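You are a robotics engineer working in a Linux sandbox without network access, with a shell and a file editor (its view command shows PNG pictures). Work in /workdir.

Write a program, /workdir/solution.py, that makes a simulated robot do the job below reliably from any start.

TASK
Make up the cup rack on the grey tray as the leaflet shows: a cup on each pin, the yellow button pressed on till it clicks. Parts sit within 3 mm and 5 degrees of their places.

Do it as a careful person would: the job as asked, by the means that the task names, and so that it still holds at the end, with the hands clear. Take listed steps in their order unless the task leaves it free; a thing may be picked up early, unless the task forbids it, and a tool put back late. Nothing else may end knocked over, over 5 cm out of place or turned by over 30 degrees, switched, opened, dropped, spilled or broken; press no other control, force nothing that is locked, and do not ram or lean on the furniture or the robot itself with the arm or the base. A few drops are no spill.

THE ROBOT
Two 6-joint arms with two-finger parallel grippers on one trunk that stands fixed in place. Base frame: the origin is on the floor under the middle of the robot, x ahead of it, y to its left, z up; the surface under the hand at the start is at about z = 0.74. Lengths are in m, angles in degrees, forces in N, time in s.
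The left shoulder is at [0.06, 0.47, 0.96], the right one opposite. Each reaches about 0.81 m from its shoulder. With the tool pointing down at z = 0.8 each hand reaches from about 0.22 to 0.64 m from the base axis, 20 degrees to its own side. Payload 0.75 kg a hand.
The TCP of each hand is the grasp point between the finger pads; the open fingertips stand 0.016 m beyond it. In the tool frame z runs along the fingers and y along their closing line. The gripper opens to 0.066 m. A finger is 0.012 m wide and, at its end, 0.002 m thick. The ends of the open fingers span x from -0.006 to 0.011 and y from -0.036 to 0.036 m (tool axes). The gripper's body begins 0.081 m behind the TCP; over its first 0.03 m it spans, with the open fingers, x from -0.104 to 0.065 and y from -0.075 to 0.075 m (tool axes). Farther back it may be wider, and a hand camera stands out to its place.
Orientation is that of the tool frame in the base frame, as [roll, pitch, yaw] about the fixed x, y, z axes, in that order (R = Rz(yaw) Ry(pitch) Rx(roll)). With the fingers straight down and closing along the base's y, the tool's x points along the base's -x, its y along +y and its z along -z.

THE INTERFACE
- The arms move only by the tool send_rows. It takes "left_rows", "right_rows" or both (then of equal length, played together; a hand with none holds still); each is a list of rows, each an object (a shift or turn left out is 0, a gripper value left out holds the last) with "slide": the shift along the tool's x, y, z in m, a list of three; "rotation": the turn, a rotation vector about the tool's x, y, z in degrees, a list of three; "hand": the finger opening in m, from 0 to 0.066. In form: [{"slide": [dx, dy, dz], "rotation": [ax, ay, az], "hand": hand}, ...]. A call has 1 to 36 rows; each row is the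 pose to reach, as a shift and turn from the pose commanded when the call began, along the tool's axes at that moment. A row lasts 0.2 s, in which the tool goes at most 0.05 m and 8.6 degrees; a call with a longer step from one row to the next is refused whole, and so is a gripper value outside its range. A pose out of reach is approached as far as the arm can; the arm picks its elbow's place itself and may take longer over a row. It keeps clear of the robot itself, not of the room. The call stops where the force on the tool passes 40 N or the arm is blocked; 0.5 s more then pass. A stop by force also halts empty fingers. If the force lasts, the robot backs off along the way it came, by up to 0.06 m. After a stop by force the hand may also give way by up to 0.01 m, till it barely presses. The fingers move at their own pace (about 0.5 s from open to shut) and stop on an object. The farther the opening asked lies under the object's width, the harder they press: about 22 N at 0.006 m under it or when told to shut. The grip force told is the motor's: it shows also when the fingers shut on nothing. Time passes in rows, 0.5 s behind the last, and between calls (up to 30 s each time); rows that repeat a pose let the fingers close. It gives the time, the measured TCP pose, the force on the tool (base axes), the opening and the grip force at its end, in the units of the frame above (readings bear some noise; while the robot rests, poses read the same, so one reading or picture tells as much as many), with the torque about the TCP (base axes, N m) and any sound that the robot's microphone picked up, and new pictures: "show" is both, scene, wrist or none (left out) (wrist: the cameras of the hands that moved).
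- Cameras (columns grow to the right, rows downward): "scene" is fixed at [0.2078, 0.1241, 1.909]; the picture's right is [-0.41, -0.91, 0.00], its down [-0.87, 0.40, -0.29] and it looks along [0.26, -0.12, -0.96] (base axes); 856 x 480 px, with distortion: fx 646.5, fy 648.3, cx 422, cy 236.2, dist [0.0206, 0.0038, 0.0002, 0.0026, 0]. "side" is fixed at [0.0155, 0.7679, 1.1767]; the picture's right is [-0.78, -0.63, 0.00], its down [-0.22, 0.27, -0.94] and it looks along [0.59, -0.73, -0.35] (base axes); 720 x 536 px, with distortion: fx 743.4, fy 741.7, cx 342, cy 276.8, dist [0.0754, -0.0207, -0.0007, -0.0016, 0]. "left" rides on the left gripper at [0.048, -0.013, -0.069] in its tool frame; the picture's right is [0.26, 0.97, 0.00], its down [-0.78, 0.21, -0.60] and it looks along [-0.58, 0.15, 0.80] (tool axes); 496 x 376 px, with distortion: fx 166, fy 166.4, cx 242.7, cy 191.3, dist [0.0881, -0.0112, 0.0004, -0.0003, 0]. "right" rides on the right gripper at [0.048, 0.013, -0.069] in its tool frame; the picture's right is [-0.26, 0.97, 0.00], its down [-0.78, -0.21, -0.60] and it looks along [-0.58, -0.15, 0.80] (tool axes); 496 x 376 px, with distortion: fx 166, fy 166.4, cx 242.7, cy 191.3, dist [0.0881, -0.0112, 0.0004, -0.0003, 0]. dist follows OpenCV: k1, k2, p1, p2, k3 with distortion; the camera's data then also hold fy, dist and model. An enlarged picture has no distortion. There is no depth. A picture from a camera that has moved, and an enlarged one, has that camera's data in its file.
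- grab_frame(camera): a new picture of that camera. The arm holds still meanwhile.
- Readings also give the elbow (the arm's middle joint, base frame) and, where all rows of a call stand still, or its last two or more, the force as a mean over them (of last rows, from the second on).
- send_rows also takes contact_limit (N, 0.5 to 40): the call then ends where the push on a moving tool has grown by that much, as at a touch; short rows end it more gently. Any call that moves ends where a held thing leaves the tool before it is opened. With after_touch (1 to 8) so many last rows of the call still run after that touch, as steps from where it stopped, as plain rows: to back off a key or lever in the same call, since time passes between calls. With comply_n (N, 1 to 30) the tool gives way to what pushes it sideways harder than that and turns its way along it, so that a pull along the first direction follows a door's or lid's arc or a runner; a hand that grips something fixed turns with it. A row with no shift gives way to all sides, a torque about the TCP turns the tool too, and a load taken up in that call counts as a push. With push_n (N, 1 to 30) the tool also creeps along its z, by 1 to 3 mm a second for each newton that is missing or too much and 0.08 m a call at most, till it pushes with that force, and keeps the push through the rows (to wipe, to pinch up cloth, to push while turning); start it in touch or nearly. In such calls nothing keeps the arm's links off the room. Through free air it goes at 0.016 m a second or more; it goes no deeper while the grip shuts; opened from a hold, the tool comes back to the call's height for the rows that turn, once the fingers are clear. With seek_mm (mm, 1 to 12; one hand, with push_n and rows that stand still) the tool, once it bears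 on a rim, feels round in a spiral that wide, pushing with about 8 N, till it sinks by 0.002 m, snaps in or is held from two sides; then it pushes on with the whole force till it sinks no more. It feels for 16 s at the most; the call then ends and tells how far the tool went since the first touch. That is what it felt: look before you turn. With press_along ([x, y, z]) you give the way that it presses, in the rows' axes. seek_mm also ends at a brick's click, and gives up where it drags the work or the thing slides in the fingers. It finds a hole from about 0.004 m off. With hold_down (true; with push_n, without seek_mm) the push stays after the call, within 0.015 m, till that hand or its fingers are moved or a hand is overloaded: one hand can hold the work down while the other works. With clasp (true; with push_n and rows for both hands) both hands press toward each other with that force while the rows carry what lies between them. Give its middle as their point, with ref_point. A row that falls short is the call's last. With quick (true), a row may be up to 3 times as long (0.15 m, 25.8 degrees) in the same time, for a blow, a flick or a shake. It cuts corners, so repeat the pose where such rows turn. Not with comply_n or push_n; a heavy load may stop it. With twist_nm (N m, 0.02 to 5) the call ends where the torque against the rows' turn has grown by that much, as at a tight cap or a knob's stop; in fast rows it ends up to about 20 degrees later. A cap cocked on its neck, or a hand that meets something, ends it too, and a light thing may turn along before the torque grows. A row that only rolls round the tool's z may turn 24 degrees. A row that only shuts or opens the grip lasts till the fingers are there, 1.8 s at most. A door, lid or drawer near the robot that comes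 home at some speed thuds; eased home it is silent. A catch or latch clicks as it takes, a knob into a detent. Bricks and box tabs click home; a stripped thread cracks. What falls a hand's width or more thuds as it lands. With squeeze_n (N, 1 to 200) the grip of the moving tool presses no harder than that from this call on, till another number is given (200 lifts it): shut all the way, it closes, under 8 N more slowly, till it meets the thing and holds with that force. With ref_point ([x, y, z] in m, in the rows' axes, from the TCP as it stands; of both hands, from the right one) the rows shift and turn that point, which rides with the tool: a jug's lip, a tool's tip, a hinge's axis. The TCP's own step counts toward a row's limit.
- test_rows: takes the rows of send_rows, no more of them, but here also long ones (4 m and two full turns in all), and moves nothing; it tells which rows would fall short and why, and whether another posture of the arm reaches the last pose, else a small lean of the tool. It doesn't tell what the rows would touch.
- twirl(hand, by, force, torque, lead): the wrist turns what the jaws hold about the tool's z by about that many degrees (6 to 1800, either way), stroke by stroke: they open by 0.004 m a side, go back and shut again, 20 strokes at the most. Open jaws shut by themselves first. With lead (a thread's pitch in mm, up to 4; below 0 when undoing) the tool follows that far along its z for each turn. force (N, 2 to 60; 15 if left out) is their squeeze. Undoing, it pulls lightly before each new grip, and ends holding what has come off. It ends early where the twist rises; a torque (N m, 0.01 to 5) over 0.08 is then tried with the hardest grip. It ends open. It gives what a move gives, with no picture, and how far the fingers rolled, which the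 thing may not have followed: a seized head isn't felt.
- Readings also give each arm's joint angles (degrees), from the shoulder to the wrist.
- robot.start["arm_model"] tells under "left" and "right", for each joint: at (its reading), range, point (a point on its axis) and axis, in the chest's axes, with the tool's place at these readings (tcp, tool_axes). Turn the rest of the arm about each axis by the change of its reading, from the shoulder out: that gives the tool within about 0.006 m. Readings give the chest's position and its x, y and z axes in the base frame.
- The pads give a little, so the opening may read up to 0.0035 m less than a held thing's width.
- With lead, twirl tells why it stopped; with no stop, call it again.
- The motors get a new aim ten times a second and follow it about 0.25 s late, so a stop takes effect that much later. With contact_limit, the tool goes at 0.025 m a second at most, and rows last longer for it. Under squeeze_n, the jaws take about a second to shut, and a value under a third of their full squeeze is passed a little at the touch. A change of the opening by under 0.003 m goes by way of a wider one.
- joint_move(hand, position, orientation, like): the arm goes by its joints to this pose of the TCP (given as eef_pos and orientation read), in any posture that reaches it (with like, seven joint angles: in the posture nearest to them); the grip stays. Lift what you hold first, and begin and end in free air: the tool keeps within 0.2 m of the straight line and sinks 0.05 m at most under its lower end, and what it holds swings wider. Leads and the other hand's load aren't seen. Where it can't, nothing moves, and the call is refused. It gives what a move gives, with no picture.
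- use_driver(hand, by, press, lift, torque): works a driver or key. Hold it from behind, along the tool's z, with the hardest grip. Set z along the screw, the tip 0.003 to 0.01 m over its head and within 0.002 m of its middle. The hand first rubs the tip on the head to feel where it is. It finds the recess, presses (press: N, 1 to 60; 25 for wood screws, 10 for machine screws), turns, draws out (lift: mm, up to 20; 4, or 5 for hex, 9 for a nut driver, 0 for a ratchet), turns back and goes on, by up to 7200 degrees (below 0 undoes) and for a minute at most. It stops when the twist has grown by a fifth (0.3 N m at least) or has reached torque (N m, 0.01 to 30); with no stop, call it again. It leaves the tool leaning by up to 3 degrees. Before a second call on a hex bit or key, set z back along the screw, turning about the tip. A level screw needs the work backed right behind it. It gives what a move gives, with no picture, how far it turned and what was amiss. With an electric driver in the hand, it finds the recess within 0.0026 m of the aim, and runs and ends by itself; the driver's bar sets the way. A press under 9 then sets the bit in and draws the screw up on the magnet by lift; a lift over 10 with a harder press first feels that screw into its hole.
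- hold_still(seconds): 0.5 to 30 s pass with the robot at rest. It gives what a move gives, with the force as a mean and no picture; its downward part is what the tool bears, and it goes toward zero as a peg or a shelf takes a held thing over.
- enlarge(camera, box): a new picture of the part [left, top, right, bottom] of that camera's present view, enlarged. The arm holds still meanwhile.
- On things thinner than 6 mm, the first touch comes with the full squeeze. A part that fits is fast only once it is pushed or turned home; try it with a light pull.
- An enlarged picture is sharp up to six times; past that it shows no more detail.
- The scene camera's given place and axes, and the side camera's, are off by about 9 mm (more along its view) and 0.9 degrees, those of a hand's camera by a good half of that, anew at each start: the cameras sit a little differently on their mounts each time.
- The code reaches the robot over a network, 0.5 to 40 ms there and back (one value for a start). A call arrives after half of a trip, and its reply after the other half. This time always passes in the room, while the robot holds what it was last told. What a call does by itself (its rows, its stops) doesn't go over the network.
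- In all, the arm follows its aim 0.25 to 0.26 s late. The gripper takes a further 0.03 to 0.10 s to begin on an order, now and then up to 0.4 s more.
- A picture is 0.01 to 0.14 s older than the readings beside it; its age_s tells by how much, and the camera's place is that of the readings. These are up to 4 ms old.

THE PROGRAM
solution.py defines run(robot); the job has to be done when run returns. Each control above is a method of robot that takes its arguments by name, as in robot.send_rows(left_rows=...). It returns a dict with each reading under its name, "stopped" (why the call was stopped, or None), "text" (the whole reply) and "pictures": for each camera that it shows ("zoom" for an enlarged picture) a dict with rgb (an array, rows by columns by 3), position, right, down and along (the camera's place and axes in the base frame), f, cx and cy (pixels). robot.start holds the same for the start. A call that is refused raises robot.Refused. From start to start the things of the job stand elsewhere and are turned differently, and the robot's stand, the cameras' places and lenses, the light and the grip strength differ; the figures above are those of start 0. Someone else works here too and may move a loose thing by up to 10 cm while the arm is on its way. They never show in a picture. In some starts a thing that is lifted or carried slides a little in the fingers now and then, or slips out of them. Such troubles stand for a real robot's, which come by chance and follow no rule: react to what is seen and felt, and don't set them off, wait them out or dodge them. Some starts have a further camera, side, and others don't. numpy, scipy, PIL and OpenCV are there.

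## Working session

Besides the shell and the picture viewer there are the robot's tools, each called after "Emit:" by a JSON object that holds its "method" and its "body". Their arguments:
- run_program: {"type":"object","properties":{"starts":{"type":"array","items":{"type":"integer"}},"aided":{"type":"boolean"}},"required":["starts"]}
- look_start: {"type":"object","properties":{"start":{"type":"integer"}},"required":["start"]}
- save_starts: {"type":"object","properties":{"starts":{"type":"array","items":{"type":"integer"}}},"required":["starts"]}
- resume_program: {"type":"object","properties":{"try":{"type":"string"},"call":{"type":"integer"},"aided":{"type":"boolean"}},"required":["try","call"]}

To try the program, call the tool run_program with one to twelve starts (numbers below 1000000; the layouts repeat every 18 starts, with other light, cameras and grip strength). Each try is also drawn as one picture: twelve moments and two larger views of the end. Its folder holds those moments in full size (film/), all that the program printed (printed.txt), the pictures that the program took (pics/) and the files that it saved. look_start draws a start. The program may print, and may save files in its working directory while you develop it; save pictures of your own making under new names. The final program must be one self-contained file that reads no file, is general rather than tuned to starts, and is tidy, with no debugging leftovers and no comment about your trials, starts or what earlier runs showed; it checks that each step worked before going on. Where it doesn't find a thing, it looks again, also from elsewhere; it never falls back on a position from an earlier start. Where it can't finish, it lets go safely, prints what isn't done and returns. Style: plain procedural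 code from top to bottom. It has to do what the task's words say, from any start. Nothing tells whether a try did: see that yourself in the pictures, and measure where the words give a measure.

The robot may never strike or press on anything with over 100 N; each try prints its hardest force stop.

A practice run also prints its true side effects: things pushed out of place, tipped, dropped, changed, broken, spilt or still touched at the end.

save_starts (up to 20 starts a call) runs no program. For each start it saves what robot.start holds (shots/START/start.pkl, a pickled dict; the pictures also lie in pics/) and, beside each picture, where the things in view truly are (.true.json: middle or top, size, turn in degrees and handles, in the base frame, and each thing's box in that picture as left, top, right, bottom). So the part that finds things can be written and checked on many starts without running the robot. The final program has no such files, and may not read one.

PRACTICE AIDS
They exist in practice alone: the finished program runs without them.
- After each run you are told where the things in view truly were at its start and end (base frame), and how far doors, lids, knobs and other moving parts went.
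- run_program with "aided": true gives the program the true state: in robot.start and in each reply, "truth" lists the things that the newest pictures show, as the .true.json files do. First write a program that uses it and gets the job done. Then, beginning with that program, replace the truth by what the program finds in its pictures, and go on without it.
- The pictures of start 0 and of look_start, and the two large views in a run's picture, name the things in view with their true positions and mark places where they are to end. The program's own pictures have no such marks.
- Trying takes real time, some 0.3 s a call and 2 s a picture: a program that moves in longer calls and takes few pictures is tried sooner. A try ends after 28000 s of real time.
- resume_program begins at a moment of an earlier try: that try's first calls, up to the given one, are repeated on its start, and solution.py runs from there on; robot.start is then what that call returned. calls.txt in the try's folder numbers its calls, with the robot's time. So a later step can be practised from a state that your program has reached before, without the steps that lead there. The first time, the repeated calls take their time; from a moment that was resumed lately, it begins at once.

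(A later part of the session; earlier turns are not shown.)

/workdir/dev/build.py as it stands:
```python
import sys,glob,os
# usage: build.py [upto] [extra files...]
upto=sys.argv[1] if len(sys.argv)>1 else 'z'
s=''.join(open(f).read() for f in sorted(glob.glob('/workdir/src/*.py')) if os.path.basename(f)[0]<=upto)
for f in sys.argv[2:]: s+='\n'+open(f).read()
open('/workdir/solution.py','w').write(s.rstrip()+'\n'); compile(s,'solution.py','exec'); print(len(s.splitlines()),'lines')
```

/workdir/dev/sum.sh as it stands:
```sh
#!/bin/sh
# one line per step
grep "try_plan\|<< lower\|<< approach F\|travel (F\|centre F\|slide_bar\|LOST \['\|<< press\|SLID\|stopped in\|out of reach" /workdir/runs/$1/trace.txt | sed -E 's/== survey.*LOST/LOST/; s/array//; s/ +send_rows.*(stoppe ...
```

Emit:
{"method": "resume_program", "body": {"try": "059_start319", "call": 453}}

```text
start 319: the program ran to its end; ended at 807 s after 121 calls; force stops 0; side effects: none; picture: runs/061_start319/film.png
truly, at the start (base frame, m): rack bar middle [0.645, -0.12, 0.749], turned -86.0 degrees; mandrel pin middle [0.48, -0.373, 0.824], turned -79.0 degrees; trimmed cup middle [0.471, 0.214, 0.784], turned -114.0 degrees; mandrel pin middle [0.539, -0.361, 0.824], turned -79.0 degrees; trimmed cup middle [0.378, 0.204, 0.784], turned 110.0 degrees; mandrel pin middle [0.598, -0.35, 0.824], turned -79.0 degrees; trimmed cup middle [0.347, 0.312, 0.784], turned -120.0 degrees; mandrel pin middle [0.521, -0.426, 0.824], turned -79.0 degrees; trimmed cup middle [0.562, 0.139, 0.784], turned 15.0 degrees; mandrel pin middle [0.58, -0.414, 0.824], turned -79.0 degrees; trimmed cup middle [0.624, 0.216, 0.784], turned -101.0 degrees; lot button middle [0.388, -0.313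, 0.748], turned 42.0 degrees; pin block middle [0.545, -0.391, 0.755], turned -79.0 degrees; grey set-up tray middle [0.488, -0.09, 0.761], turned -90.0 degrees; core plate middle [0.443, -0.68, 0.749], turned -90.0 degrees; stripper plate middle [0.538, -0.68, 0.745], turned -90.0 degrees
truly, at the end (base frame, m): rack bar middle [0.489, -0.09, 0.769], turned -90.0 degrees; mandrel pin middle [0.489, -0.23, 0.832], turned -68.0 degrees; trimmed cup middle [0.353, 0.035, 0.784], turned -141.0 degrees; mandrel pin middle [0.488, -0.091, 0.832], turned -34.0 degrees; trimmed cup middle [0.378, 0.204, 0.784], turned 110.0 degrees; mandrel pin middle [0.489, -0.021, 0.832], turned -53.0 degrees; trimmed cup middle [0.347, 0.312, 0.784], turned -120.0 degrees; mandrel pin middle [0.489, -0.16, 0.832], turned -75.0 degrees; trimmed cup middle [0.488, -0.16, 0.863], turned 1.0 degrees; mandrel pin middle [0.488, 0.049, 0.832], turned -32.0 degrees; trimmed cup middle [0.488, -0.231, 0.863], turned -164.0 degrees; lot button middle [0.442, 0.015, 0.766], turned 104.0 degrees; brown mailer right front ear middle [0.376, 0.825, 0.741], turned to -0.0 degrees (shut 90.0, open 0.0); brown mailer front wall middle [0.375, 0.94, 0.741], turned to 0.0 degrees (shut 90.0, open 0.0); core plate middle [0.443, -0.68, 0.749], turned -90.0 degrees
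truly, parts that move: brown mailer right front ear turns from 90 (shut) to 0 (open) degrees: -0 at the start, -0 to -0 on the way, -0 at the end; brown mailer front wall turns from 90 (shut) to 0 (open) degrees: 0 at the start, 0 to 0 on the way, 0 at the end
['cup']
```

```bash
cd /workdir; sh dev/sum.sh 061_start319 260 | sed -E 's/lower \(True, \(\[[^]]*\]\)\)/L/g'; awk '/ c(1[0-9]|2[0-9]|3[0-4]) /' runs/061_start319/trace.txt | grep -v " err " | cut -c1-170
```

```text
[1 c4 0.6 right cup 4 h56 l20 seat pin 5 [ 0. 0. 58.] | SLID cup 4 True [ -1.6 0.8 -14.5 1.3 1.3] | L | (False, 'cup 4') | 
[14 c43 1.8 right cup 4 h56 l12 seat pin 5 [ 0. 0. 58.] | L | (True, 'cup 4') | 
[28 c87 4.3 left cup 3 h56 l20 seat None [350. 40. 740.] | L | (True, 'cup 3') | 

[2 c10 542s]     send_rows r {'n': 5} t676 [347.1  36.9 814.8] F [-5.6, -9.6, 1.7] w58.0 0.1   
[3 c12 544s]   locate right 0.79 step [-0.2 -0.1 -0.5 -0.1  0.   0. ] sd [0.6 0.6 0.2 0.1 0.1 0.2] tray:67/0.7 bar:44/0.8 button:80/0.8 pin 1:46/0.6 cup 2:57/0.9 cup 3:55
[3 c13 545s]     send_rows r {'n': 3} t677 [349.7  37.5 804.2] F [-3.7, -9.8, 2.7] w58.0 0.0   
[3 c17 548s]       trim 1.6 -> 0.6 in 4 z -0.8
[3 c17 548s] << approach True
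[3 c18 549s]     send_rows r {'n': 2} t682 [349.5  38.  804.1] F [-2.8, -4.3, 1.7] w41.5 32.4   
[3 c19 552s]     send_rows r {'n': 14} t686 [347.9  35.9 839.7] F [0.5, 1.0, -6.1] w40.0 32.8   
[3 c19 552s] << pick True
[4 c20 553s]   locate cup 4 0.43 step [ 0.7  5.   1.4  4.4 -0.2  0. ] sd [0.4 0.4 0.4 0.4 0.4 1.5] cup 4:129/0.4
[5 c20 553s]   locate cup 4 0.84 step [ -1.6   0.8 -14.5   1.3   1.3  -0. ] sd [0.3 0.3 0.3 0.3 0.3 1.5] cup 4:120/0.9
[5 c20 553s] << SLID cup 4 True [ -1.6   0.8 -14.5   1.3   1.3]
[6 c21 554s]   locate cup 4 0.85 step [-0.1  0.   0.   0.   0.   0. ] sd [0.3 0.3 0.3 0.3 0.3 1.5] cup 4:120/0.9
[6 c22 556s]     send_rows r {'n': 9} t688 [349.5  39.6 843. ] F [-5.1, -8.7, 1.8] w40.0 32.7   
[6 c22 556s] << travel (True, 'right')
[7 c24 558s]   locate cup 4 0.87 step [-0.   0.4 -0.   0.2  0.   0. ] sd [0.1 0.1 0.2 0.2 0.2 1.5] cup 4:183/0.9
[8 c24 558s]   locate right 0.80 step [-0.1 -0.7  0.9 -0.1 -0.1 -0.1] sd [0.8 0.7 0.6 0.2 0.2 0.2] tray:76/0.8 bar:65/0.9 button:73/0.9 pin 1:122/0.8 cup 3:36/0.7
[8 c25 559s]     send_rows r {'n': 4} t690 [349.5  42.1 832.8] F [0.5, 0.6, 2.4] w40.0 33.1   
[9 c27 561s]   locate cup 4 0.85 step [ 0. -0.  0. -0. -0.  0.] sd [0.1 0.1 0.2 0.2 0.2 1.5] cup 4:188/0.9
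[10 c27 561s]   locate right 0.81 step [-0.1 -0.2  0.   0.  -0.  -0.1] sd [0.7 0.6 0.6 0.2 0.2 0.2] tray:61/0.9 bar:57/0.9 button:75/0.9 pin 1:98/0.7 cup 3:39/0.8
[10 c28 562s]     send_rows r {'n': 2} t691 [349.7  39.9 823. ] F [1.2, 0.8, 1.4] w40.0 32.9   
[10 c28 562s] << centre True
[10 c29 563s]     send_rows r {'n': 3} t692 [349.   40.4 819.7] F [-2.5, -4.5, 2.9] w40.0 32.8   
[10 c30 564s]     send_rows r {'n': 3} t694 [349.1  40.6 819.6] F [-4.5, -7.9, 6.1] w40.0 33.4   
[11 c32 565s]   locate cup 4 0.88 step [ 0.1  0.  -0.  -0.  -0.   0. ] sd [0.1 0.1 0.2 0.1 0.2 1.5] cup 4:191/0.9
[12 c32 565s]   locate right 0.81 step [ 0.  -0.   0.1 -0.  -0.   0. ] sd [0.7 0.6 0.6 0.2 0.2 0.2] tray:45/0.8 bar:47/0.9 button:68/0.8 pin 1:77/0.8 cup 3:47/0.7
[12 c32 565s] << off_seat cup 4 1.1 [-0.2  0.8 -0.8  0.3 -0.1]
[12 c32 565s] << lower (True, array([-0.2,  0.8, -0.8,  0.3, -0.1]))
[12 c33 566s]     send_rows r {'squeeze_n': 1, 'n': 2} t695 [349.9  41.9 819.7] F [-3.1, -5.5, 5.5] w40.9 3.1   
[12 c34 567s]     send_rows r {'n': 2} t696 [348.5  41.7 815.4] F [-1.6, -1.4, 1.0] w45.0 0.0   
```

```bash
cd /workdir; cp -r src dev/src_062; python3 dev/build.py; python3 - <<'E'
import ast,re,collections
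s=open('solution.py').read(); t=ast.parse(s)
names=collections.Counter(n.id for n in ast.walk(t) if isinstance(n,ast.Name) and isinstance(n.ctx,ast.Load))
defs=[n.name for n in t.body if isinstance(n,ast.FunctionDef)]+[x.id for n in t.body if isinstance(n,ast.Assign) for tt in n.targets for x in ast.walk(tt) if isinstance(x,ast.Name)]
print('unused',[d for d in defs if not names[d]]); print('dups',[d for d,c in collections.Counter(defs).items() if c>1])
for f in t.body:
    if isinstance(f,ast.FunctionDef):
        L={n.id for n in ast.walk(f) if isinstance(n,ast.Name) and isinstance(n.ctx,ast.Load)}
        S={n.id for n in ast.walk(f) if isinstance(n,ast.Name) and isinstance(n.ctx,ast.Store)}|{a.arg for a in f.args.args}
        if S-L-{'_'}: print(f.name,S-L-{'_'})
for k in ("width", "top", "holds", "opening", "pad", "lift", "depth", "within", "weight", "rests", "lies"): print(k,s.count('["%s"]'%k),end='; ')
print(max(map(len,s.split('\n'))), sum(len(l)>125 for l in s.split('\n')))
E
python3 dev/build.py z dev/harness.py
```

```text
2025 lines
unused ['wrapped']
dups []
width 1; top 7; holds 14; opening 3; pad 1; lift 2; depth 1; within 1; weight 2; rests 1; lies 3; 126 1
2123 lines
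```

Emit:
{"method": "run_program", "body": {"starts": [396,397,398,399,400,402,405,406,407,409,410,413]}}

```text
start 396: the program ran to its end; ended at 902 s after 664 calls; force stops 0; side effects: none; picture: runs/062_start396/film.png
truly, at the start (base frame, m): rack bar middle [0.618, 0.09, 0.749], turned -88.0 degrees; mandrel pin middle [0.433, -0.244, 0.824], turned -79.0 degrees; trimmed cup middle [0.619, 0.333, 0.784], turned -4.0 degrees; mandrel pin middle [0.492, -0.233, 0.824], turned -79.0 degrees; trimmed cup middle [0.392, 0.236, 0.784], turned -3.0 degrees; mandrel pin middle [0.551, -0.222, 0.824], turned -79.0 degrees; trimmed cup middle [0.505, 0.319, 0.784], turned 114.0 degrees; mandrel pin middle [0.473, -0.297, 0.824], turned -79.0 degrees; trimmed cup middle [0.401, 0.347, 0.784], turned 14.0 degrees; mandrel pin middle [0.532, -0.286, 0.824], turned -79.0 degrees; trimmed cup middle [0.569, 0.407, 0.784], turned 164.0 degrees; lot button middle [0.629, -0.202, 0.748], turned -2.0 degrees; grey set-up tray middle [0.488, 0.01, 0.761], turned -90.0 degrees; pin block middle [0.497, -0.262, 0.755], turned -79.0 degrees
truly, at the end (base frame, m): rack bar middle [0.487, 0.011, 0.769], turned -90.0 degrees; mandrel pin middle [0.487, 0.151, 0.832], turned -49.0 degrees; trimmed cup middle [0.487, -0.13, 0.863], turned -71.0 degrees; mandrel pin middle [0.487, 0.081, 0.832], turned -34.0 degrees; trimmed cup middle [0.487, -0.058, 0.863], turned -111.0 degrees; mandrel pin middle [0.487, 0.011, 0.832], turned -43.0 degrees; trimmed cup middle [0.487, 0.081, 0.863], turned 61.0 degrees; mandrel pin middle [0.487, -0.129, 0.832], turned -64.0 degrees; trimmed cup middle [0.487, 0.011, 0.863], turned -81.0 degrees;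 mandrel pin middle [0.487, -0.059, 0.832], turned -36.0 degrees; trimmed cup middle [0.486, 0.152, 0.863], turned 135.0 degrees; lot button middle [0.442, 0.115, 0.766], turned 122.0 degrees; brown mailer right front ear middle [0.376, 0.925, 0.741], turned to -0.0 degrees (shut 90.0, open 0.0)
truly, parts that move: brown mailer right front ear turns from 90 (shut) to 0 (open) degrees: -0 at the start, -0 to -0 on the way, -0 at the end

start 397: the program ran to its end; ended at 733 s after 575 calls; force stops 0; side effects: none; picture: runs/062_start397/film.png
truly, at the start (base frame, m): rack bar middle [0.628, -0.213, 0.749], turned -96.0 degrees; mandrel pin middle [0.4, -0.465, 0.824], turned -64.0 degrees; trimmed cup middle [0.573, 0.107, 0.784], turned 28.0 degrees; mandrel pin middle [0.453, -0.438, 0.824], turned -64.0 degrees; trimmed cup middle [0.299, -0.189, 0.784], turned 160.0 degrees; mandrel pin middle [0.507, -0.411, 0.824], turned -64.0 degrees; trimmed cup middle [0.289, 0.182, 0.784], turned -46.0 degrees; mandrel pin middle [0.453, -0.505, 0.824], turned -64.0 degrees; trimmed cup middle [0.463, 0.203, 0.784], turned -133.0 degrees; mandrel pin middle [0.507, -0.478, 0.824], turned -64.0 degrees; trimmed cup middle [0.656, 0.112, 0.784], turned -98.0 degrees; lot button middle [0.332, -0.333, 0.748], turned 128.0 degrees; pin block middle [0.467, -0.465, 0.755], turned -64.0 degrees; grey set-up tray middle [0.488, -0.14, 0.761], turned -90.0 degrees; core plate middle [0.443, -0.73, 0.749], turned -90.0 degrees; stripper plate middle [0.538, -0.73, 0.745], turned -90.0 degrees
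truly, at the end (base frame, m): rack bar middle [0.488, -0.14, 0.769], turned -90.0 degrees; mandrel pin middle [0.488, -0.28, 0.832], turned -38.0 degrees; trimmed cup middle [0.487, -0.07, 0.863], turned 7.0 degrees; mandrel pin middle [0.488, -0.209, 0.832], turned -59.0 degrees; trimmed cup middle [0.487, -0.28, 0.863], turned 134.0 degrees; mandrel pin middle [0.488, 0.0, 0.832], turned -9.0 degrees; trimmed cup middle [0.487, -0.21, 0.863], turned -41.0 degrees; mandrel pin middle [0.488, -0.14, 0.832], turned 4.0 degrees; trimmed cup middle [0.488, -0.141, 0.863], turned -133.0 degrees; mandrel pin middle [0.488, -0.07, 0.832], turned 3.0 degrees; trimmed cup middle [0.487, 0.0, 0.863], turned -116.0 degrees; lot button middle [0.442, -0.035, 0.766], turned 121.0 degrees; brown mailer right front ear middle [0.376, 0.775, 0.741], turned to -0.0 degrees (shut 90.0, open 0.0); brown mailer front wall middle [0.375, 0.89, 0.741], turned to 0.0 degrees (shut 90.0, open 0.0); core plate middle [0.443, -0.73, 0.749], turned -90.0 degrees
truly, parts that move: brown mailer right front ear turns from 90 (shut) to 0 (open) degrees: -0 at the start, -0 to -0 on the way, -0 at the end; brown mailer front wall turns from 90 (shut) to 0 (open) degrees: 0 at the start, 0 to 0 on the way, 0 at the end; brown mailer right outer wall turns from 90 (shut) to 0 (open) degrees: -0 at the start, -0 to -0 on the way, -0 at the end

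start 398: the program ran to its end; ended at 732 s after 553 calls; force stops 0; side effects: none; picture: runs/062_start398/film.png
truly, at the start (base frame, m): rack bar middle [0.64, 0.188, 0.749], turned -94.0 degrees; mandrel pin middle [0.426, -0.057, 0.824], turned -94.0 degrees; trimmed cup middle [0.356, 0.218, 0.784], turned 173.0 degrees; mandrel pin middle [0.486, -0.061, 0.824], turned -94.0 degrees; trimmed cup middle [0.532, 0.438, 0.784], turned -11.0 degrees; mandrel pin middle [0.546, -0.066, 0.824], turned -94.0 degrees; trimmed cup middle [0.282, 0.27, 0.784], turned 5.0 degrees; mandrel pin middle [0.451, -0.119, 0.824], turned -94.0 degrees; trimmed cup middle [0.667, 0.513, 0.784], turned 77.0 degrees; mandrel pin middle [0.511, -0.123, 0.824], turned -94.0 degrees; trimmed cup middle [0.643, 0.647, 0.784], turned 84.0 degrees; lot button middle [0.391, 0.149, 0.748], turned -71.0 degrees; pin block middle [0.484, -0.091, 0.755], turned -94.0 degrees; grey set-up tray middle [0.488, 0.21, 0.761], turned -90.0 degrees; core plate middle [0.443, -0.38, 0.749], turned -90.0 degrees
truly, at the end (base frame, m): rack bar middle [0.487, 0.21, 0.769], turned -90.0 degrees; mandrel pin middle [0.487, 0.351, 0.832], turned -54.0 degrees; trimmed cup middle [0.488, 0.21, 0.863], turned 145.0 degrees; mandrel pin middle [0.487, 0.28, 0.832], turned -44.0 degrees; trimmed cup middle [0.486, 0.071, 0.863], turned -34.0 degrees; mandrel pin middle [0.487, 0.14, 0.832], turned -41.0 degrees; trimmed cup middle [0.488, 0.141, 0.863], turned -13.0 degrees; mandrel pin middle [0.487, 0.211, 0.832], turned -30.0 degrees; trimmed cup middle [0.487, 0.281, 0.863], turned -4.0 degrees; mandrel pin middle [0.487, 0.07, 0.832], turned -65.0 degrees;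 trimmed cup middle [0.485, 0.35, 0.863], turned 51.0 degrees; lot button middle [0.442, 0.315, 0.766], turned -43.0 degrees; riser block middle [0.448, -0.805, 0.762], turned -90.0 degrees
truly, parts that move: brown mailer right inner wall turns from 90 (shut) to 0 (open) degrees: 0 at the start, 0 to 0 on the way, 0 at the end

start 399: the program ran to its end; ended at 855 s after 657 calls; force stops 0; side effects: none; picture: runs/062_start399/film.png
truly, at the start (base frame, m): rack bar middle [0.657, -0.104, 0.749], turned -91.0 degrees; mandrel pin middle [0.461, -0.327, 0.824], turned -99.0 degrees; trimmed cup middle [0.454, 0.318, 0.784], turned 88.0 degrees; mandrel pin middle [0.52, -0.337, 0.824], turned -99.0 degrees; trimmed cup middle [0.242, 0.151, 0.784], turned -106.0 degrees; mandrel pin middle [0.579, -0.346, 0.824], turned -99.0 degrees; trimmed cup middle [0.695, 0.211, 0.784], turned -166.0 degrees; mandrel pin middle [0.481, -0.391, 0.824], turned -99.0 degrees; trimmed cup middle [0.585, 0.185, 0.784], turned 179.0 degrees; mandrel pin middle [0.54, -0.401, 0.824], turned -99.0 degrees; trimmed cup middle [0.654, 0.114, 0.784], turned 83.0 degrees; lot button middle [0.441, -0.471, 0.748], turned -52.0 degrees; pin block middle [0.515, -0.366, 0.755], turned -99.0 degrees; grey set-up tray middle [0.488, -0.09, 0.761], turned -90.0 degrees
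truly, at the end (base frame, m): rack bar middle [0.487, -0.09, 0.769], turned -90.0 degrees; mandrel pin middle [0.487, -0.23, 0.832], turned -83.0 degrees; trimmed cup middle [0.487, -0.09, 0.863], turned 72.0 degrees; mandrel pin middle [0.487, -0.09, 0.832], turned -51.0 degrees; trimmed cup middle [0.487, -0.229, 0.863], turned -174.0 degrees; mandrel pin middle [0.487, -0.02, 0.832], turned -49.0 degrees; trimmed cup middle [0.487, 0.05, 0.863], turned 171.0 degrees; mandrel pin middle [0.487, -0.16, 0.832], turned -102.0 degrees; trimmed cup middle [0.488, -0.16, 0.863], turned 174.0 degrees; mandrel pin middle [0.487, 0.049, 0.832], turned -75.0 degrees; trimmed cup middle [0.486, -0.019, 0.863], turned 42.0 degrees; lot button middle [0.442, 0.015, 0.766], turned -32.0 degrees; brown mailer right front ear middle [0.376, 0.825, 0.741], turned to -0.0 degrees (shut 90.0, open 0.0); brown mailer front wall middle [0.375, 0.94, 0.741], turned to 0.0 degrees (shut 90.0, open 0.0); core plate middle [0.443, -0.68, 0.749], turned -90.0 degrees
truly, parts that move: brown mailer right front ear turns from 90 (shut) to 0 (open) degrees: -0 at the start, -0 to -0 on the way, -0 at the end; brown mailer front wall turns from 90 (shut) to 0 (open) degrees: 0 at the start, 0 to 0 on the way, 0 at the end; brown mailer right inner wall turns from 90 (shut) to 0 (open) degrees: 0 at the start, 0 to 0 on the way, 0 at the end

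start 400: the program ran to its end; ended at 758 s after 590 calls; force stops 0; side effects: none; picture: runs/062_start400/film.png
truly, at the start (base frame, m): rack bar middle [0.305, 0.052, 0.749], turned 103.0 degrees; mandrel pin middle [0.51, -0.319, 0.824], turned -74.0 degrees; trimmed cup middle [0.685, 0.372, 0.784], turned -50.0 degrees; mandrel pin middle [0.567, -0.303, 0.824], turned -74.0 degrees; trimmed cup middle [0.438, 0.199, 0.784], turned 63.0 degrees; mandrel pin middle [0.625, -0.286, 0.824], turned -74.0 degrees; trimmed cup middle [0.588, 0.365, 0.784], turned 115.0 degrees; mandrel pin middle [0.555, -0.369, 0.824], turned -74.0 degrees; trimmed cup middle [0.405, 0.351, 0.784], turned 168.0 degrees; mandrel pin middle [0.613, -0.352, 0.824], turned -74.0 degrees; trimmed cup middle [0.545, 0.263, 0.784], turned -152.0 degrees; lot button middle [0.331, -0.301, 0.748], turned 87.0 degrees; core plate middle [0.443, -0.63, 0.749], turned -90.0 degrees; mould base middle [0.488, -0.88, 0.805], turned -90.0 degrees; grey set-up tray middle [0.488, -0.04, 0.761], turned -90.0 degrees; stripper plate middle [0.538, -0.63, 0.745], turned -90.0 degrees
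truly, at the end (base frame, m): rack bar middle [0.487, -0.041, 0.769], turned 90.0 degrees; mandrel pin middle [0.487, -0.181, 0.832], turned -59.0 degrees; trimmed cup middle [0.487, 0.1, 0.863], turned -82.0 degrees; mandrel pin middle [0.487, -0.041, 0.832], turned -27.0 degrees; trimmed cup middle [0.486, -0.04, 0.863], turned 111.0 degrees; mandrel pin middle [0.487, 0.029, 0.832], turned -82.0 degrees; trimmed cup middle [0.486, -0.181, 0.863], turned 42.0 degrees; mandrel pin middle [0.487, -0.111, 0.832], turned -23.0 degrees; trimmed cup middle [0.488, 0.029, 0.863], turned 103.0 degrees; mandrel pin middle [0.487, 0.099, 0.832], turned -50.0 degrees; trimmed cup middle [0.487, -0.111, 0.863], turned -169.0 degrees; lot button middle [0.442, 0.065, 0.766], turned 13.0 degrees; brown mailer right front ear middle [0.376, 0.875, 0.741], turned to -0.0 degrees (shut 90.0, open 0.0)
truly, parts that move: brown mailer right front ear turns from 90 (shut) to 0 (open) degrees: -0 at the start, -0 to -0 on the way, -0 at the end

start 402: the program ran to its end; ended at 967 s after 702 calls; force stops 1, the hardest at 40 N; side effects: none; picture: runs/062_start402/film.png
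truly, at the start (base frame, m): rack bar middle [0.668, -0.135, 0.749], turned -96.0 degrees; mandrel pin middle [0.533, -0.407, 0.824], turned -62.0 degrees; trimmed cup middle [0.365, -0.056, 0.784], turned 116.0 degrees; mandrel pin middle [0.586, -0.379, 0.824], turned -62.0 degrees; trimmed cup middle [0.46, 0.304, 0.784], turned -116.0 degrees; mandrel pin middle [0.639, -0.351, 0.824], turned -62.0 degrees; trimmed cup middle [0.474, 0.202, 0.784], turned -106.0 degrees; mandrel pin middle [0.587, -0.446, 0.824], turned -62.0 degrees; trimmed cup middle [0.561, 0.235, 0.784], turned -85.0 degrees; mandrel pin middle [0.64, -0.418, 0.824], turned -62.0 degrees; trimmed cup middle [0.343, 0.07, 0.784], turned 67.0 degrees; lot button middle [0.439, -0.327, 0.748], turned 140.0 degrees; grey set-up tray middle [0.538, -0.09, 0.761], turned -90.0 degrees; pin block middle [0.6, -0.405, 0.755], turned -62.0 degrees
truly, at the end (base frame, m): rack bar middle [0.538, -0.09, 0.769], turned -90.0 degrees; mandrel pin middle [0.538, -0.231, 0.832], turned -43.0 degrees; trimmed cup middle [0.538, -0.161, 0.863], turned 139.0 degrees; mandrel pin middle [0.538, -0.091, 0.832], turned -5.0 degrees; trimmed cup middle [0.537, -0.02, 0.863], turned -159.0 degrees; mandrel pin middle [0.538, -0.021, 0.832], turned -61.0 degrees; trimmed cup middle [0.537, -0.091, 0.863], turned -107.0 degrees; mandrel pin middle [0.539, -0.16, 0.832], turned -57.0 degrees; trimmed cup middle [0.538, 0.051, 0.863], turned -119.0 degrees; mandrel pin middle [0.538, 0.05, 0.832], turned -20.0 degrees; trimmed cup middle [0.538, -0.231, 0.863], turned 30.0 degrees; lot button middle [0.492, 0.015, 0.766], turned -168.0 degrees; brown mailer right front ear middle [0.426, 0.825, 0.741],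 turned to -0.0 degrees (shut 90.0, open 0.0)
truly, parts that move: brown mailer right front ear turns from 90 (shut) to 0 (open) degrees: -0 at the start, -0 to -0 on the way, -0 at the end; brown mailer right inner wall turns from 90 (shut) to 0 (open) degrees: 0 at the start, 0 to 0 on the way, 0 at the end; brown mailer right wall top turns from 90 (shut) to 0 (open) degrees: 0 at the start, 0 to 0 on the way, 0 at the end

start 405: the program ran to its end; ended at 891 s after 644 calls; force stops 0; side effects: none; picture: runs/062_start405/film.png
truly, at the start (base frame, m): rack bar middle [0.621, 0.071, 0.749], turned 81.0 degrees; mandrel pin middle [0.508, -0.231, 0.824], turned -105.0 degrees; trimmed cup middle [0.436, 0.307, 0.784], turned 68.0 degrees; mandrel pin middle [0.566, -0.247, 0.824], turned -105.0 degrees; trimmed cup middle [0.513, 0.438, 0.784], turned 160.0 degrees; mandrel pin middle [0.624, -0.263, 0.824], turned -105.0 degrees; trimmed cup middle [0.529, 0.296, 0.784], turned -45.0 degrees; mandrel pin middle [0.521, -0.297, 0.824], turned -105.0 degrees; trimmed cup middle [0.557, 0.369, 0.784], turned 85.0 degrees; mandrel pin middle [0.579, -0.313, 0.824], turned -105.0 degrees; trimmed cup middle [0.357, 0.187, 0.784], turned -167.0 degrees; lot button middle [0.599, -0.39, 0.748], turned -109.0 degrees; mould base middle [0.488, -0.83, 0.805], turned -90.0 degrees; core plate middle [0.443, -0.58, 0.749], turned -90.0 degrees; grey set-up tray middle [0.488, 0.01, 0.761], turned -90.0 degrees; stripper plate middle [0.538, -0.58, 0.745], turned -90.0 degrees
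truly, at the end (base frame, m): rack bar middle [0.487, 0.011, 0.769], turned 90.0 degrees; mandrel pin middle [0.487, 0.151, 0.832], turned -73.0 degrees; trimmed cup middle [0.487, 0.151, 0.863], turned 56.0 degrees; mandrel pin middle [0.487, 0.081, 0.832], turned -58.0 degrees; trimmed cup middle [0.488, 0.011, 0.863], turned 117.0 degrees; mandrel pin middle [0.487, 0.011, 0.832], turned -106.0 degrees; trimmed cup middle [0.487, 0.081, 0.863], turned -103.0 degrees; mandrel pin middle [0.487, -0.129, 0.832], turned -88.0 degrees; trimmed cup middle [0.487, -0.059, 0.863], turned 110.0 degrees; mandrel pin middle [0.487, -0.059, 0.832], turned -57.0 degrees; trimmed cup middle [0.486, -0.13, 0.863], turned 151.0 degrees; lot button middle [0.442, 0.115, 0.766], turned -117.0 degrees
truly, parts that move: brown mailer right front ear turns from 90 (shut) to 0 (open) degrees: -0 at the start, -0 to -0 on the way, -0 at the end; brown mailer right inner wall turns from 90 (shut) to 0 (open) degrees: 0 at the start, 0 to 0 on the way, 0 at the end; brown mailer right wall top turns from 90 (shut) to 0 (open) degrees: 0 at the start, 0 to 0 on the way, 0 at the end

start 406: the program ran to its end; ended at 880 s after 667 calls; force stops 0; side effects: none; picture: runs/062_start406/film.png
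truly, at the start (base frame, m): rack bar middle [0.633, -0.147, 0.749], turned -98.0 degrees; mandrel pin middle [0.407, -0.338, 0.824], turned -102.0 degrees; trimmed cup middle [0.645, 0.128, 0.784], turned -64.0 degrees; mandrel pin middle [0.465, -0.35, 0.824], turned -102.0 degrees; trimmed cup middle [0.504, 0.202, 0.784], turned -124.0 degrees; mandrel pin middle [0.524, -0.362, 0.824], turned -102.0 degrees; trimmed cup middle [0.285, 0.089, 0.784], turned 161.0 degrees; mandrel pin middle [0.424, -0.403, 0.824], turned -102.0 degrees; trimmed cup middle [0.542, 0.348, 0.784], turned -120.0 degrees; mandrel pin middle [0.483, -0.415, 0.824], turned -102.0 degrees; trimmed cup middle [0.722, 0.25, 0.784], turned 77.0 degrees; lot button middle [0.391, -0.218, 0.748], turned -85.0 degrees; grey set-up tray middle [0.488, -0.09, 0.761], turned -90.0 degrees; pin block middle [0.459, -0.38, 0.755], turned -102.0 degrees; core plate middle [0.443, -0.68, 0.749], turned -90.0 degrees
truly, at the end (base frame, m): rack bar middle [0.488, -0.091, 0.769], turned -90.0 degrees; mandrel pin middle [0.488, -0.231, 0.832], turned -72.0 degrees; trimmed cup middle [0.488, 0.049, 0.863], turned -79.0 degrees; mandrel pin middle [0.488, -0.091, 0.832], turned -112.0 degrees; trimmed cup middle [0.488, -0.161, 0.863], turned -134.0 degrees; mandrel pin middle [0.488, -0.021, 0.832], turned -114.0 degrees; trimmed cup middle [0.487, -0.232, 0.863], turned 123.0 degrees; mandrel pin middle [0.488, -0.161, 0.832], turned -94.0 degrees; trimmed cup middle [0.488, -0.091, 0.863], turned -159.0 degrees; mandrel pin middle [0.488, 0.049, 0.832], turned -33.0 degrees; trimmed cup middle [0.489, -0.021, 0.863], turned 24.0 degrees; lot button middle [0.442, 0.015, 0.766], turned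 -49.0 degrees; brown mailer right front ear middle [0.376, 0.825, 0.741], turned to -0.0 degrees (shut 90.0, open 0.0); brown mailer front wall middle [0.375, 0.94, 0.741], turned to 0.0 degrees (shut 90.0, open 0.0)
truly, parts that move: brown mailer right front ear turns from 90 (shut) to 0 (open) degrees: -0 at the start, -0 to -0 on the way, -0 at the end; brown mailer front wall turns from 90 (shut) to 0 (open) degrees: 0 at the start, 0 to 0 on the way, 0 at the end; brown mailer right inner wall turns from 90 (shut) to 0 (open) degrees: 0 at the start, 0 to 0 on the way, 0 at the end; brown mailer right wall top turns from 90 (shut) to 0 (open) degrees: 0 at the start, 0 to 0 on the way, 0 at the end

start 407: the program ran to its end; ended at 942 s after 697 calls; force stops 0; side effects: none; picture: runs/062_start407/film.png
truly, at the start (base frame, m): rack bar middle [0.648, -0.087, 0.749], turned -87.0 degrees; mandrel pin middle [0.442, -0.349, 0.824], turned -76.0 degrees; trimmed cup middle [0.41, 0.164, 0.784], turned 54.0 degrees; mandrel pin middle [0.501, -0.334, 0.824], turned -76.0 degrees; trimmed cup middle [0.31, 0.147, 0.784], turned -103.0 degrees; mandrel pin middle [0.559, -0.32, 0.824], turned -76.0 degrees; trimmed cup middle [0.483, 0.284, 0.784], turned -164.0 degrees; mandrel pin middle [0.486, -0.4, 0.824], turned -76.0 degrees; trimmed cup middle [0.409, 0.257, 0.784], turned 8.0 degrees; mandrel pin middle [0.544, -0.385, 0.824], turned -76.0 degrees; trimmed cup middle [0.584, 0.234, 0.784], turned 45.0 degrees; lot button middle [0.76, -0.389, 0.748], turned -20.0 degrees; pin block middle [0.508, -0.363, 0.755], turned -76.0 degrees; grey set-up tray middle [0.488, -0.09, 0.761], turned -90.0 degrees; core plate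 middle [0.443, -0.68, 0.749], turned -90.0 degrees; stripper plate middle [0.538, -0.68, 0.745], turned -90.0 degrees
truly, at the end (base frame, m): rack bar middle [0.488, -0.09, 0.769], turned -90.0 degrees; mandrel pin middle [0.488, -0.231, 0.832], turned -63.0 degrees; trimmed cup middle [0.487, -0.16, 0.863], turned 73.0 degrees; mandrel pin middle [0.488, -0.091, 0.832], turned -79.0 degrees; trimmed cup middle [0.488, 0.05, 0.863], turned -151.0 degrees; mandrel pin middle [0.488, 0.05, 0.832], turned -87.0 degrees; trimmed cup middle [0.487, -0.021, 0.863], turned 134.0 degrees; mandrel pin middle [0.488, -0.161, 0.832], turned -71.0 degrees; trimmed cup middle [0.489, -0.09, 0.863], turned -26.0 degrees; mandrel pin middle [0.488, -0.021, 0.832], turned -19.0 degrees; trimmed cup middle [0.487, -0.23, 0.863], turned -16.0 degrees; lot button middle [0.442, 0.015, 0.766], turned -20.0 degrees; core plate middle [0.443, -0.68, 0.749], turned -90.0 degrees
truly, parts that move: brown mailer right wall top turns from 90 (shut) to 0 (open) degrees: 0 at the start, 0 to 0 on the way, 0 at the end; brown mailer right outer wall turns from 90 (shut) to 0 (open) degrees: -0 at the start, -0 to -0 on the way, -0 at the end; brown mailer right inner wall turns from 90 (shut) to 0 (open) degrees: 0 at the start, 0 to 0 on the way, 0 at the end; brown mailer front wall turns from 90 (shut) to 0 (open) degrees: 0 at the start, 0 to 0 on the way, 0 at the end; brown mailer right front ear turns from 90 (shut) to 0 (open) degrees: -0 at the start, -0 to -0 on the way, -0 at the end

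start 409: the program ran to its end; ended at 950 s after 726 calls; force stops 0; side effects: none; picture: runs/062_start409/film.png
truly, at the start (base frame, m): rack bar middle [0.645, -0.12, 0.749], turned -86.0 degrees; mandrel pin middle [0.48, -0.373, 0.824], turned -79.0 degrees; trimmed cup middle [0.471, 0.214, 0.784], turned -114.0 degrees; mandrel pin middle [0.539, -0.361, 0.824], turned -79.0 degrees; trimmed cup middle [0.378, 0.204, 0.784], turned 110.0 degrees; mandrel pin middle [0.598, -0.35, 0.824], turned -79.0 degrees; trimmed cup middle [0.347, 0.312, 0.784], turned -120.0 degrees; mandrel pin middle [0.521, -0.426, 0.824], turned -79.0 degrees; trimmed cup middle [0.562, 0.139, 0.784], turned 15.0 degrees; mandrel pin middle [0.58, -0.414, 0.824], turned -79.0 degrees; trimmed cup middle [0.624, 0.216, 0.784], turned -101.0 degrees; lot button middle [0.388, -0.313, 0.748], turned 42.0 degrees; pin block middle [0.545, -0.391, 0.755], turned -79.0 degrees; grey set-up tray middle [0.488, -0.09, 0.761], turned -90.0 degrees; core plate middle [0.443, -0.68, 0.749], turned -90.0 degrees; stripper plate middle [0.538, -0.68, 0.745], turned -90.0 degrees
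truly, at the end (base frame, m): rack bar middle [0.487, -0.091, 0.769], turned -90.0 degrees; mandrel pin middle [0.487, -0.231, 0.832], turned -65.0 degrees; trimmed cup middle [0.487, 0.048, 0.863], turned -128.0 degrees; mandrel pin middle [0.487, 0.049, 0.832], turned -45.0 degrees; trimmed cup middle [0.488, -0.091, 0.863], turned 83.0 degrees; mandrel pin middle [0.487, -0.021, 0.832], turned -87.0 degrees; trimmed cup middle [0.487, -0.021, 0.863], turned 132.0 degrees; mandrel pin middle [0.487, -0.161, 0.832], turned -78.0 degrees; trimmed cup middle [0.486, -0.231, 0.863], turned -34.0 degrees; mandrel pin middle [0.487, -0.091, 0.832], turned -24.0 degrees; trimmed cup middle [0.487, -0.161, 0.863], turned -115.0 degrees; lot button middle [0.442, 0.015, 0.766], turned 97.0 degrees; brown mailer right front ear middle [0.376, 0.825, 0.741], turned to -0.0 degrees (shut 90.0, open 0.0)
truly, parts that move: brown mailer right front ear turns from 90 (shut) to 0 (open) degrees: -0 at the start, -0 to -0 on the way, -0 at the end; brown mailer front wall turns from 90 (shut) to 0 (open) degrees: 0 at the start, 0 to 0 on the way, 0 at the end

start 410: the program ran to its end; ended at 888 s after 694 calls; force stops 0; side effects: none; picture: runs/062_start410/film.png
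truly, at the start (base frame, m): rack bar middle [0.638, 0.184, 0.749], turned -88.0 degrees; mandrel pin middle [0.443, -0.229, 0.824], turned -64.0 degrees; trimmed cup middle [0.28, 0.25, 0.784], turned -146.0 degrees; mandrel pin middle [0.497, -0.203, 0.824], turned -64.0 degrees; trimmed cup middle [0.358, 0.402, 0.784], turned 67.0 degrees; mandrel pin middle [0.55, -0.176, 0.824], turned -64.0 degrees; trimmed cup middle [0.373, 0.296, 0.784], turned -47.0 degrees; mandrel pin middle [0.496, -0.27, 0.824], turned -64.0 degrees; trimmed cup middle [0.505, 0.534, 0.784], turned 101.0 degrees; mandrel pin middle [0.55, -0.243, 0.824], turned -64.0 degrees; trimmed cup middle [0.723, 0.355, 0.784], turned 9.0 degrees; lot button middle [0.624, -0.017, 0.748], turned 83.0 degrees; pin block middle [0.51, -0.23, 0.755], turned -64.0 degrees; grey set-up tray middle [0.488, 0.11, 0.761], turned -90.0 degrees
truly, at the end (base frame, m): rack bar middle [0.487, 0.11, 0.769], turned -90.0 degrees; mandrel pin middle [0.487, 0.25, 0.832], turned -32.0 degrees; trimmed cup middle [0.487, 0.11, 0.863], turned -172.0 degrees; mandrel pin middle [0.487, 0.04, 0.832], turned -50.0 degrees; trimmed cup middle [0.487, 0.18, 0.863], turned 7.0 degrees; mandrel pin middle [0.487, -0.03, 0.832], turned -54.0 degrees; trimmed cup middle [0.488, 0.04, 0.863], turned -57.0 degrees; mandrel pin middle [0.487, 0.179, 0.832], turned -2.0 degrees; trimmed cup middle [0.487, 0.25, 0.863], turned 69.0 degrees; mandrel pin middle [0.487, 0.11, 0.832], turned -71.0 degrees; trimmed cup middle [0.487, -0.029, 0.863], turned -48.0 degrees; lot button middle [0.442, 0.215, 0.766], turned -140.0 degrees; riser block middle [0.448, -0.905, 0.762], turned -90.0 degrees
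truly, parts that move: brown mailer right inner wall turns from 90 (shut) to 0 (open) degrees: 0 at the start, 0 to 0 on the way, 0 at the end

start 413: the program ran to its end; ended at 980 s after 797 calls; force stops 0; side effects: none; picture: runs/062_start413/film.png
truly, at the start (base frame, m): rack bar middle [0.695, 0.19, 0.749], turned -85.0 degrees; mandrel pin middle [0.469, -0.093, 0.824], turned -87.0 degrees; trimmed cup middle [0.639, 0.517, 0.784], turned 20.0 degrees; mandrel pin middle [0.529, -0.09, 0.824], turned -87.0 degrees; trimmed cup middle [0.521, 0.525, 0.784], turned 48.0 degrees; mandrel pin middle [0.589, -0.088, 0.824], turned -87.0 degrees; trimmed cup middle [0.373, 0.131, 0.784], turned 52.0 degrees; mandrel pin middle [0.502, -0.152, 0.824], turned -87.0 degrees; trimmed cup middle [0.278, 0.284, 0.784], turned -21.0 degrees; mandrel pin middle [0.562, -0.149, 0.824], turned -87.0 degrees; trimmed cup middle [0.641, 0.427, 0.784], turned -13.0 degrees; lot button middle [0.523, -0.278, 0.748], turned 7.0 degrees; grey set-up tray middle [0.538, 0.16, 0.761], turned -90.0 degrees; mould base middle [0.538, -0.68, 0.805], turned -90.0 degrees; riser block middle [0.498, -0.855, 0.762], turned -90.0 degrees; core plate middle [0.493, -0.43, 0.749], turned -90.0 degrees
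truly, at the end (base frame, m): rack bar middle [0.539, 0.159, 0.769], turned -90.0 degrees; mandrel pin middle [0.539, 0.3, 0.832], turned -66.0 degrees; trimmed cup middle [0.538, 0.16, 0.863], turned -63.0 degrees; mandrel pin middle [0.538, 0.229, 0.832], turned -27.0 degrees; trimmed cup middle [0.538, 0.299, 0.863], turned 20.0 degrees; mandrel pin middle [0.538, 0.02, 0.832], turned -79.0 degrees; trimmed cup middle [0.538, 0.229, 0.863], turned 20.0 degrees; mandrel pin middle [0.538, 0.16, 0.832], turned -24.0 degrees; trimmed cup middle [0.538, 0.02, 0.863], turned 41.0 degrees; mandrel pin middle [0.539, 0.089, 0.832], turned -51.0 degrees; trimmed cup middle [0.539, 0.088, 0.863], turned -64.0 degrees; lot button middle [0.492, 0.265, 0.766], turned 87.0 degrees
```

```bash
cd /workdir; for r in runs/062_*; do echo -n "$(basename $r): "; grep ">> try_plan\|<< lower\|SLID\|stopped in\|<< press\|LOST \['\|>> slide" $r/trace.txt | sed -E 's/.*>> try_plan.*name=(...).*/ \1:/; s/.*>> slide.*/ slide/; s/.*<< lower \((np.)?True.*/o/; s/.*<< lower.*/x/; s/.*SLID.*(True|False) \[ *[-0-9.]+ +[-0-9.]+ +([-0-9.]+).*/(\1\2)/; s/.*stopped in.*/!STOP/; s/.*<< press \((True|False).*/P\1/; s/.*LOST/LOST/' | tr -d '\n' | sed 's/True//g' | cut -c1-200; echo; done; grep -B12 -A8 "stopped in" runs/062_start402/trace.txt | cut -c1-200
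```

```text
062_start396:  slide bar:(-2.5)xo but:o but:oP pin:o pin:o pin:o pin:o pin:o pin:o cup:o cup:o cup:o cup:o cup:o cup:o

062_start397:  bar:o but:oP pin:o pin:xo pin:o(2.8) pin:o pin:xo cup:o cup:o cup:o cup:o cup:o cup:o

062_start398:  slide bar:o but:oP pin:o(3.) pin:o pin:o pin:(4.9)o(3.3) pin:xo(2.6) cup:o cup:o cup:o cup:o cup:o

062_start399:  slide bar:o but:oP pin:xo pin:xo pin:o pin:xo(3.2) pin:o cup:o cup:o cup:o cup:o cup:o cup:o cup:xo

062_start400:  bar:o but:oP pin:o pin:o pin:o pin:o pin:xxo cup:o cup:o cup:o cup:o cup:o cup:o cup:o

062_start402: LOST ['cup 4', 'cup 5']LOST ['cup 4', 'cup 5'] slide slide bar:!STOP(-3.3)xo but:oP pin:o pin:xo pin:o pin:xo pin:xo cup:o cup:o cup:o cup:o cup:o cup:o cup:o

062_start405:  slide bar:o but:oP pin:o pin:o pin:o pin:o pin:o(3.6) pin:xxo cup:o cup: cup:o cup:o cup:o cup:o

062_start406:  slide bar:xxo but:oP pin:o pin:o pin:o pin:o(3.5) pin:xxxo cup:o cup:o cup:o cup:o cup: cup:o cup:o cup:o

062_start407:  slide bar:o but:oP pin:o pin:o(2.9) pin:xo(3.7) pin:o(3.7) pin:o(3.5) cup: cup:o cup:o cup:o cup:o cup:o cup:o cup:o cup:o cup:o

062_start409:  slide bar:(-2.9)o but:oP pin:o pin:o pin:o pin:o pin:xxo cup:o cup:o cup:o cup:o cup:o cup:o cup:(-21.6)o cup:o cup:o

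062_start410:  slide bar:o but:o but:oP pin:o pin:o pin:xo pin:o pin:o(2.6) pin:xo pin:o cup:o cup:o cup:o cup:o cup:o

062_start413:  slide slide bar:o but:o but:oP pin:xo pin:o pin:xxxo(5.1) pin:o(3.1) pin:xxo pin:xxxo cup:o cup:o cup:o cup:o cup:o

[21 c86 238s]     send_rows r {'n': 2} t204 [ 645.1 -171.   796.6] F [-7.3, -2.7, 1.8] w55.9 0.0   
[21 c86 238s]       err [-0.1 -2.  -3.7] dq [-0.4  0.8  4.5 -3.  -5.4  4.1] q [ 19.  59.  53.  39.  47. -83.] way [ 1  1 -1 -1 -1  1]
[21 c87 239s]     send_rows r {'n': 4} t205 [ 648.3 -153.7  780.5] F [-16.6, -5.9, 3.7] w55.9 0.2   
[21 c87 239s]       err [-2.7  1.   0.8] dq [ 1.7 -4.9  7.6  0.1 -0.1  3.1] q [ 20.  64.  47.  38.  48. -81.] way [ 1  1 -1 -1  1  1]
[22 c88 240s]   locate right 0.72 step [-0.2  0.6  0.1 -0.  -0.   0.1] sd [1.  0.7 0.7 0.4 0.2 0.3] tray:11/0.7 bar:176/0.7
[22 c89 241s]     send_rows r {'n': 3} t206 [ 655.2 -149.1  772.4] F [-7.2, -3.2, 3.3] w55.9 0.1   
[22 c89 241s]       err [ 1.5 -0.2  1.2] dq [ -0.9   5.3 -13.8  -4.2   9.8   6.5] q [ 21.  67.  41.  37.  49. -80.] way [ 1  1 -1 -1  1  1]
[22 c90 242s]       trim 1.6 -> 0.3 in 1 z 0.8
[22 c90 242s] << approach True
[22 c91 243s]     send_rows r {'n': 2} t209 [ 654.5 -148.5  772.3] F [13.5, 3.0, 3.1] w41.2 29.8   
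[22 c92 251s]     send_rows r {'n': 32} t216 [ 645.6 -151.7  777.4] F [13.0, 4.5, -9.4] w40.3 27.6   
[22 c92 251s]       err [2.9 0.1 1.2] dq [ 0.6  1.1 -0.7 11.2 -9.3 -6.9] q [  24.   55.   69.   56.   19. -115.] way [ 1 -1  1  1 -1 -1]
[22 c93 255s]     send_rows r {'n': 12} t219 [ 637.9 -152.8  778.6] F [-0.7, 0.1, 0.6] w39.8 27.1 stopped in row 12 (right hand): the force on the tool passed its limit at 40 N (the readings are from 
[22 c93 255s]       err [ -4.8  -1.8 -30.3] dq [  1.5  29.1   0.6  25.8 -14.4 -24.3] q [  24.   54.   70.   52.   20. -110.] way [0 1 0 0 0 0]
[22 c94 260s]     send_rows r {'n': 15} t222 [ 639.7 -150.2  802.8] F [7.0, 3.5, -14.1] w39.8 26.6   
[22 c94 260s]       err [-2.6  0.7 -6.3] dq [ 1.   5.8 -2.2 -5.1  4.3  4.1] q [  24.   52.   70.   49.   22. -107.] way [ 0 -1 -1 -1  1  1]
[22 c94 260s] << pick True
[23 c95 261s]   locate bar 0.88 step [-0.3  1.1 -3.3  1.8  0.5  0.4] sd [0.2 0.2 0.2 0.2 0.9 0.1] bar:153/0.9
[23 c95 261s] << SLID bar True [-0.3  1.1 -3.3  1.8  0.5]
[23 c96 262s]     joint_move r {} t223 [ 639.8 -151.3  795.7] F [1.0, 0.9, -2.2] w39.8 27.1   
[23 c97 271s]     send_rows r {'n': 36} t231 [ 591.  -181.   848.3] F [13.5, 6.4, -13.6] w39.8 26.5   
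```

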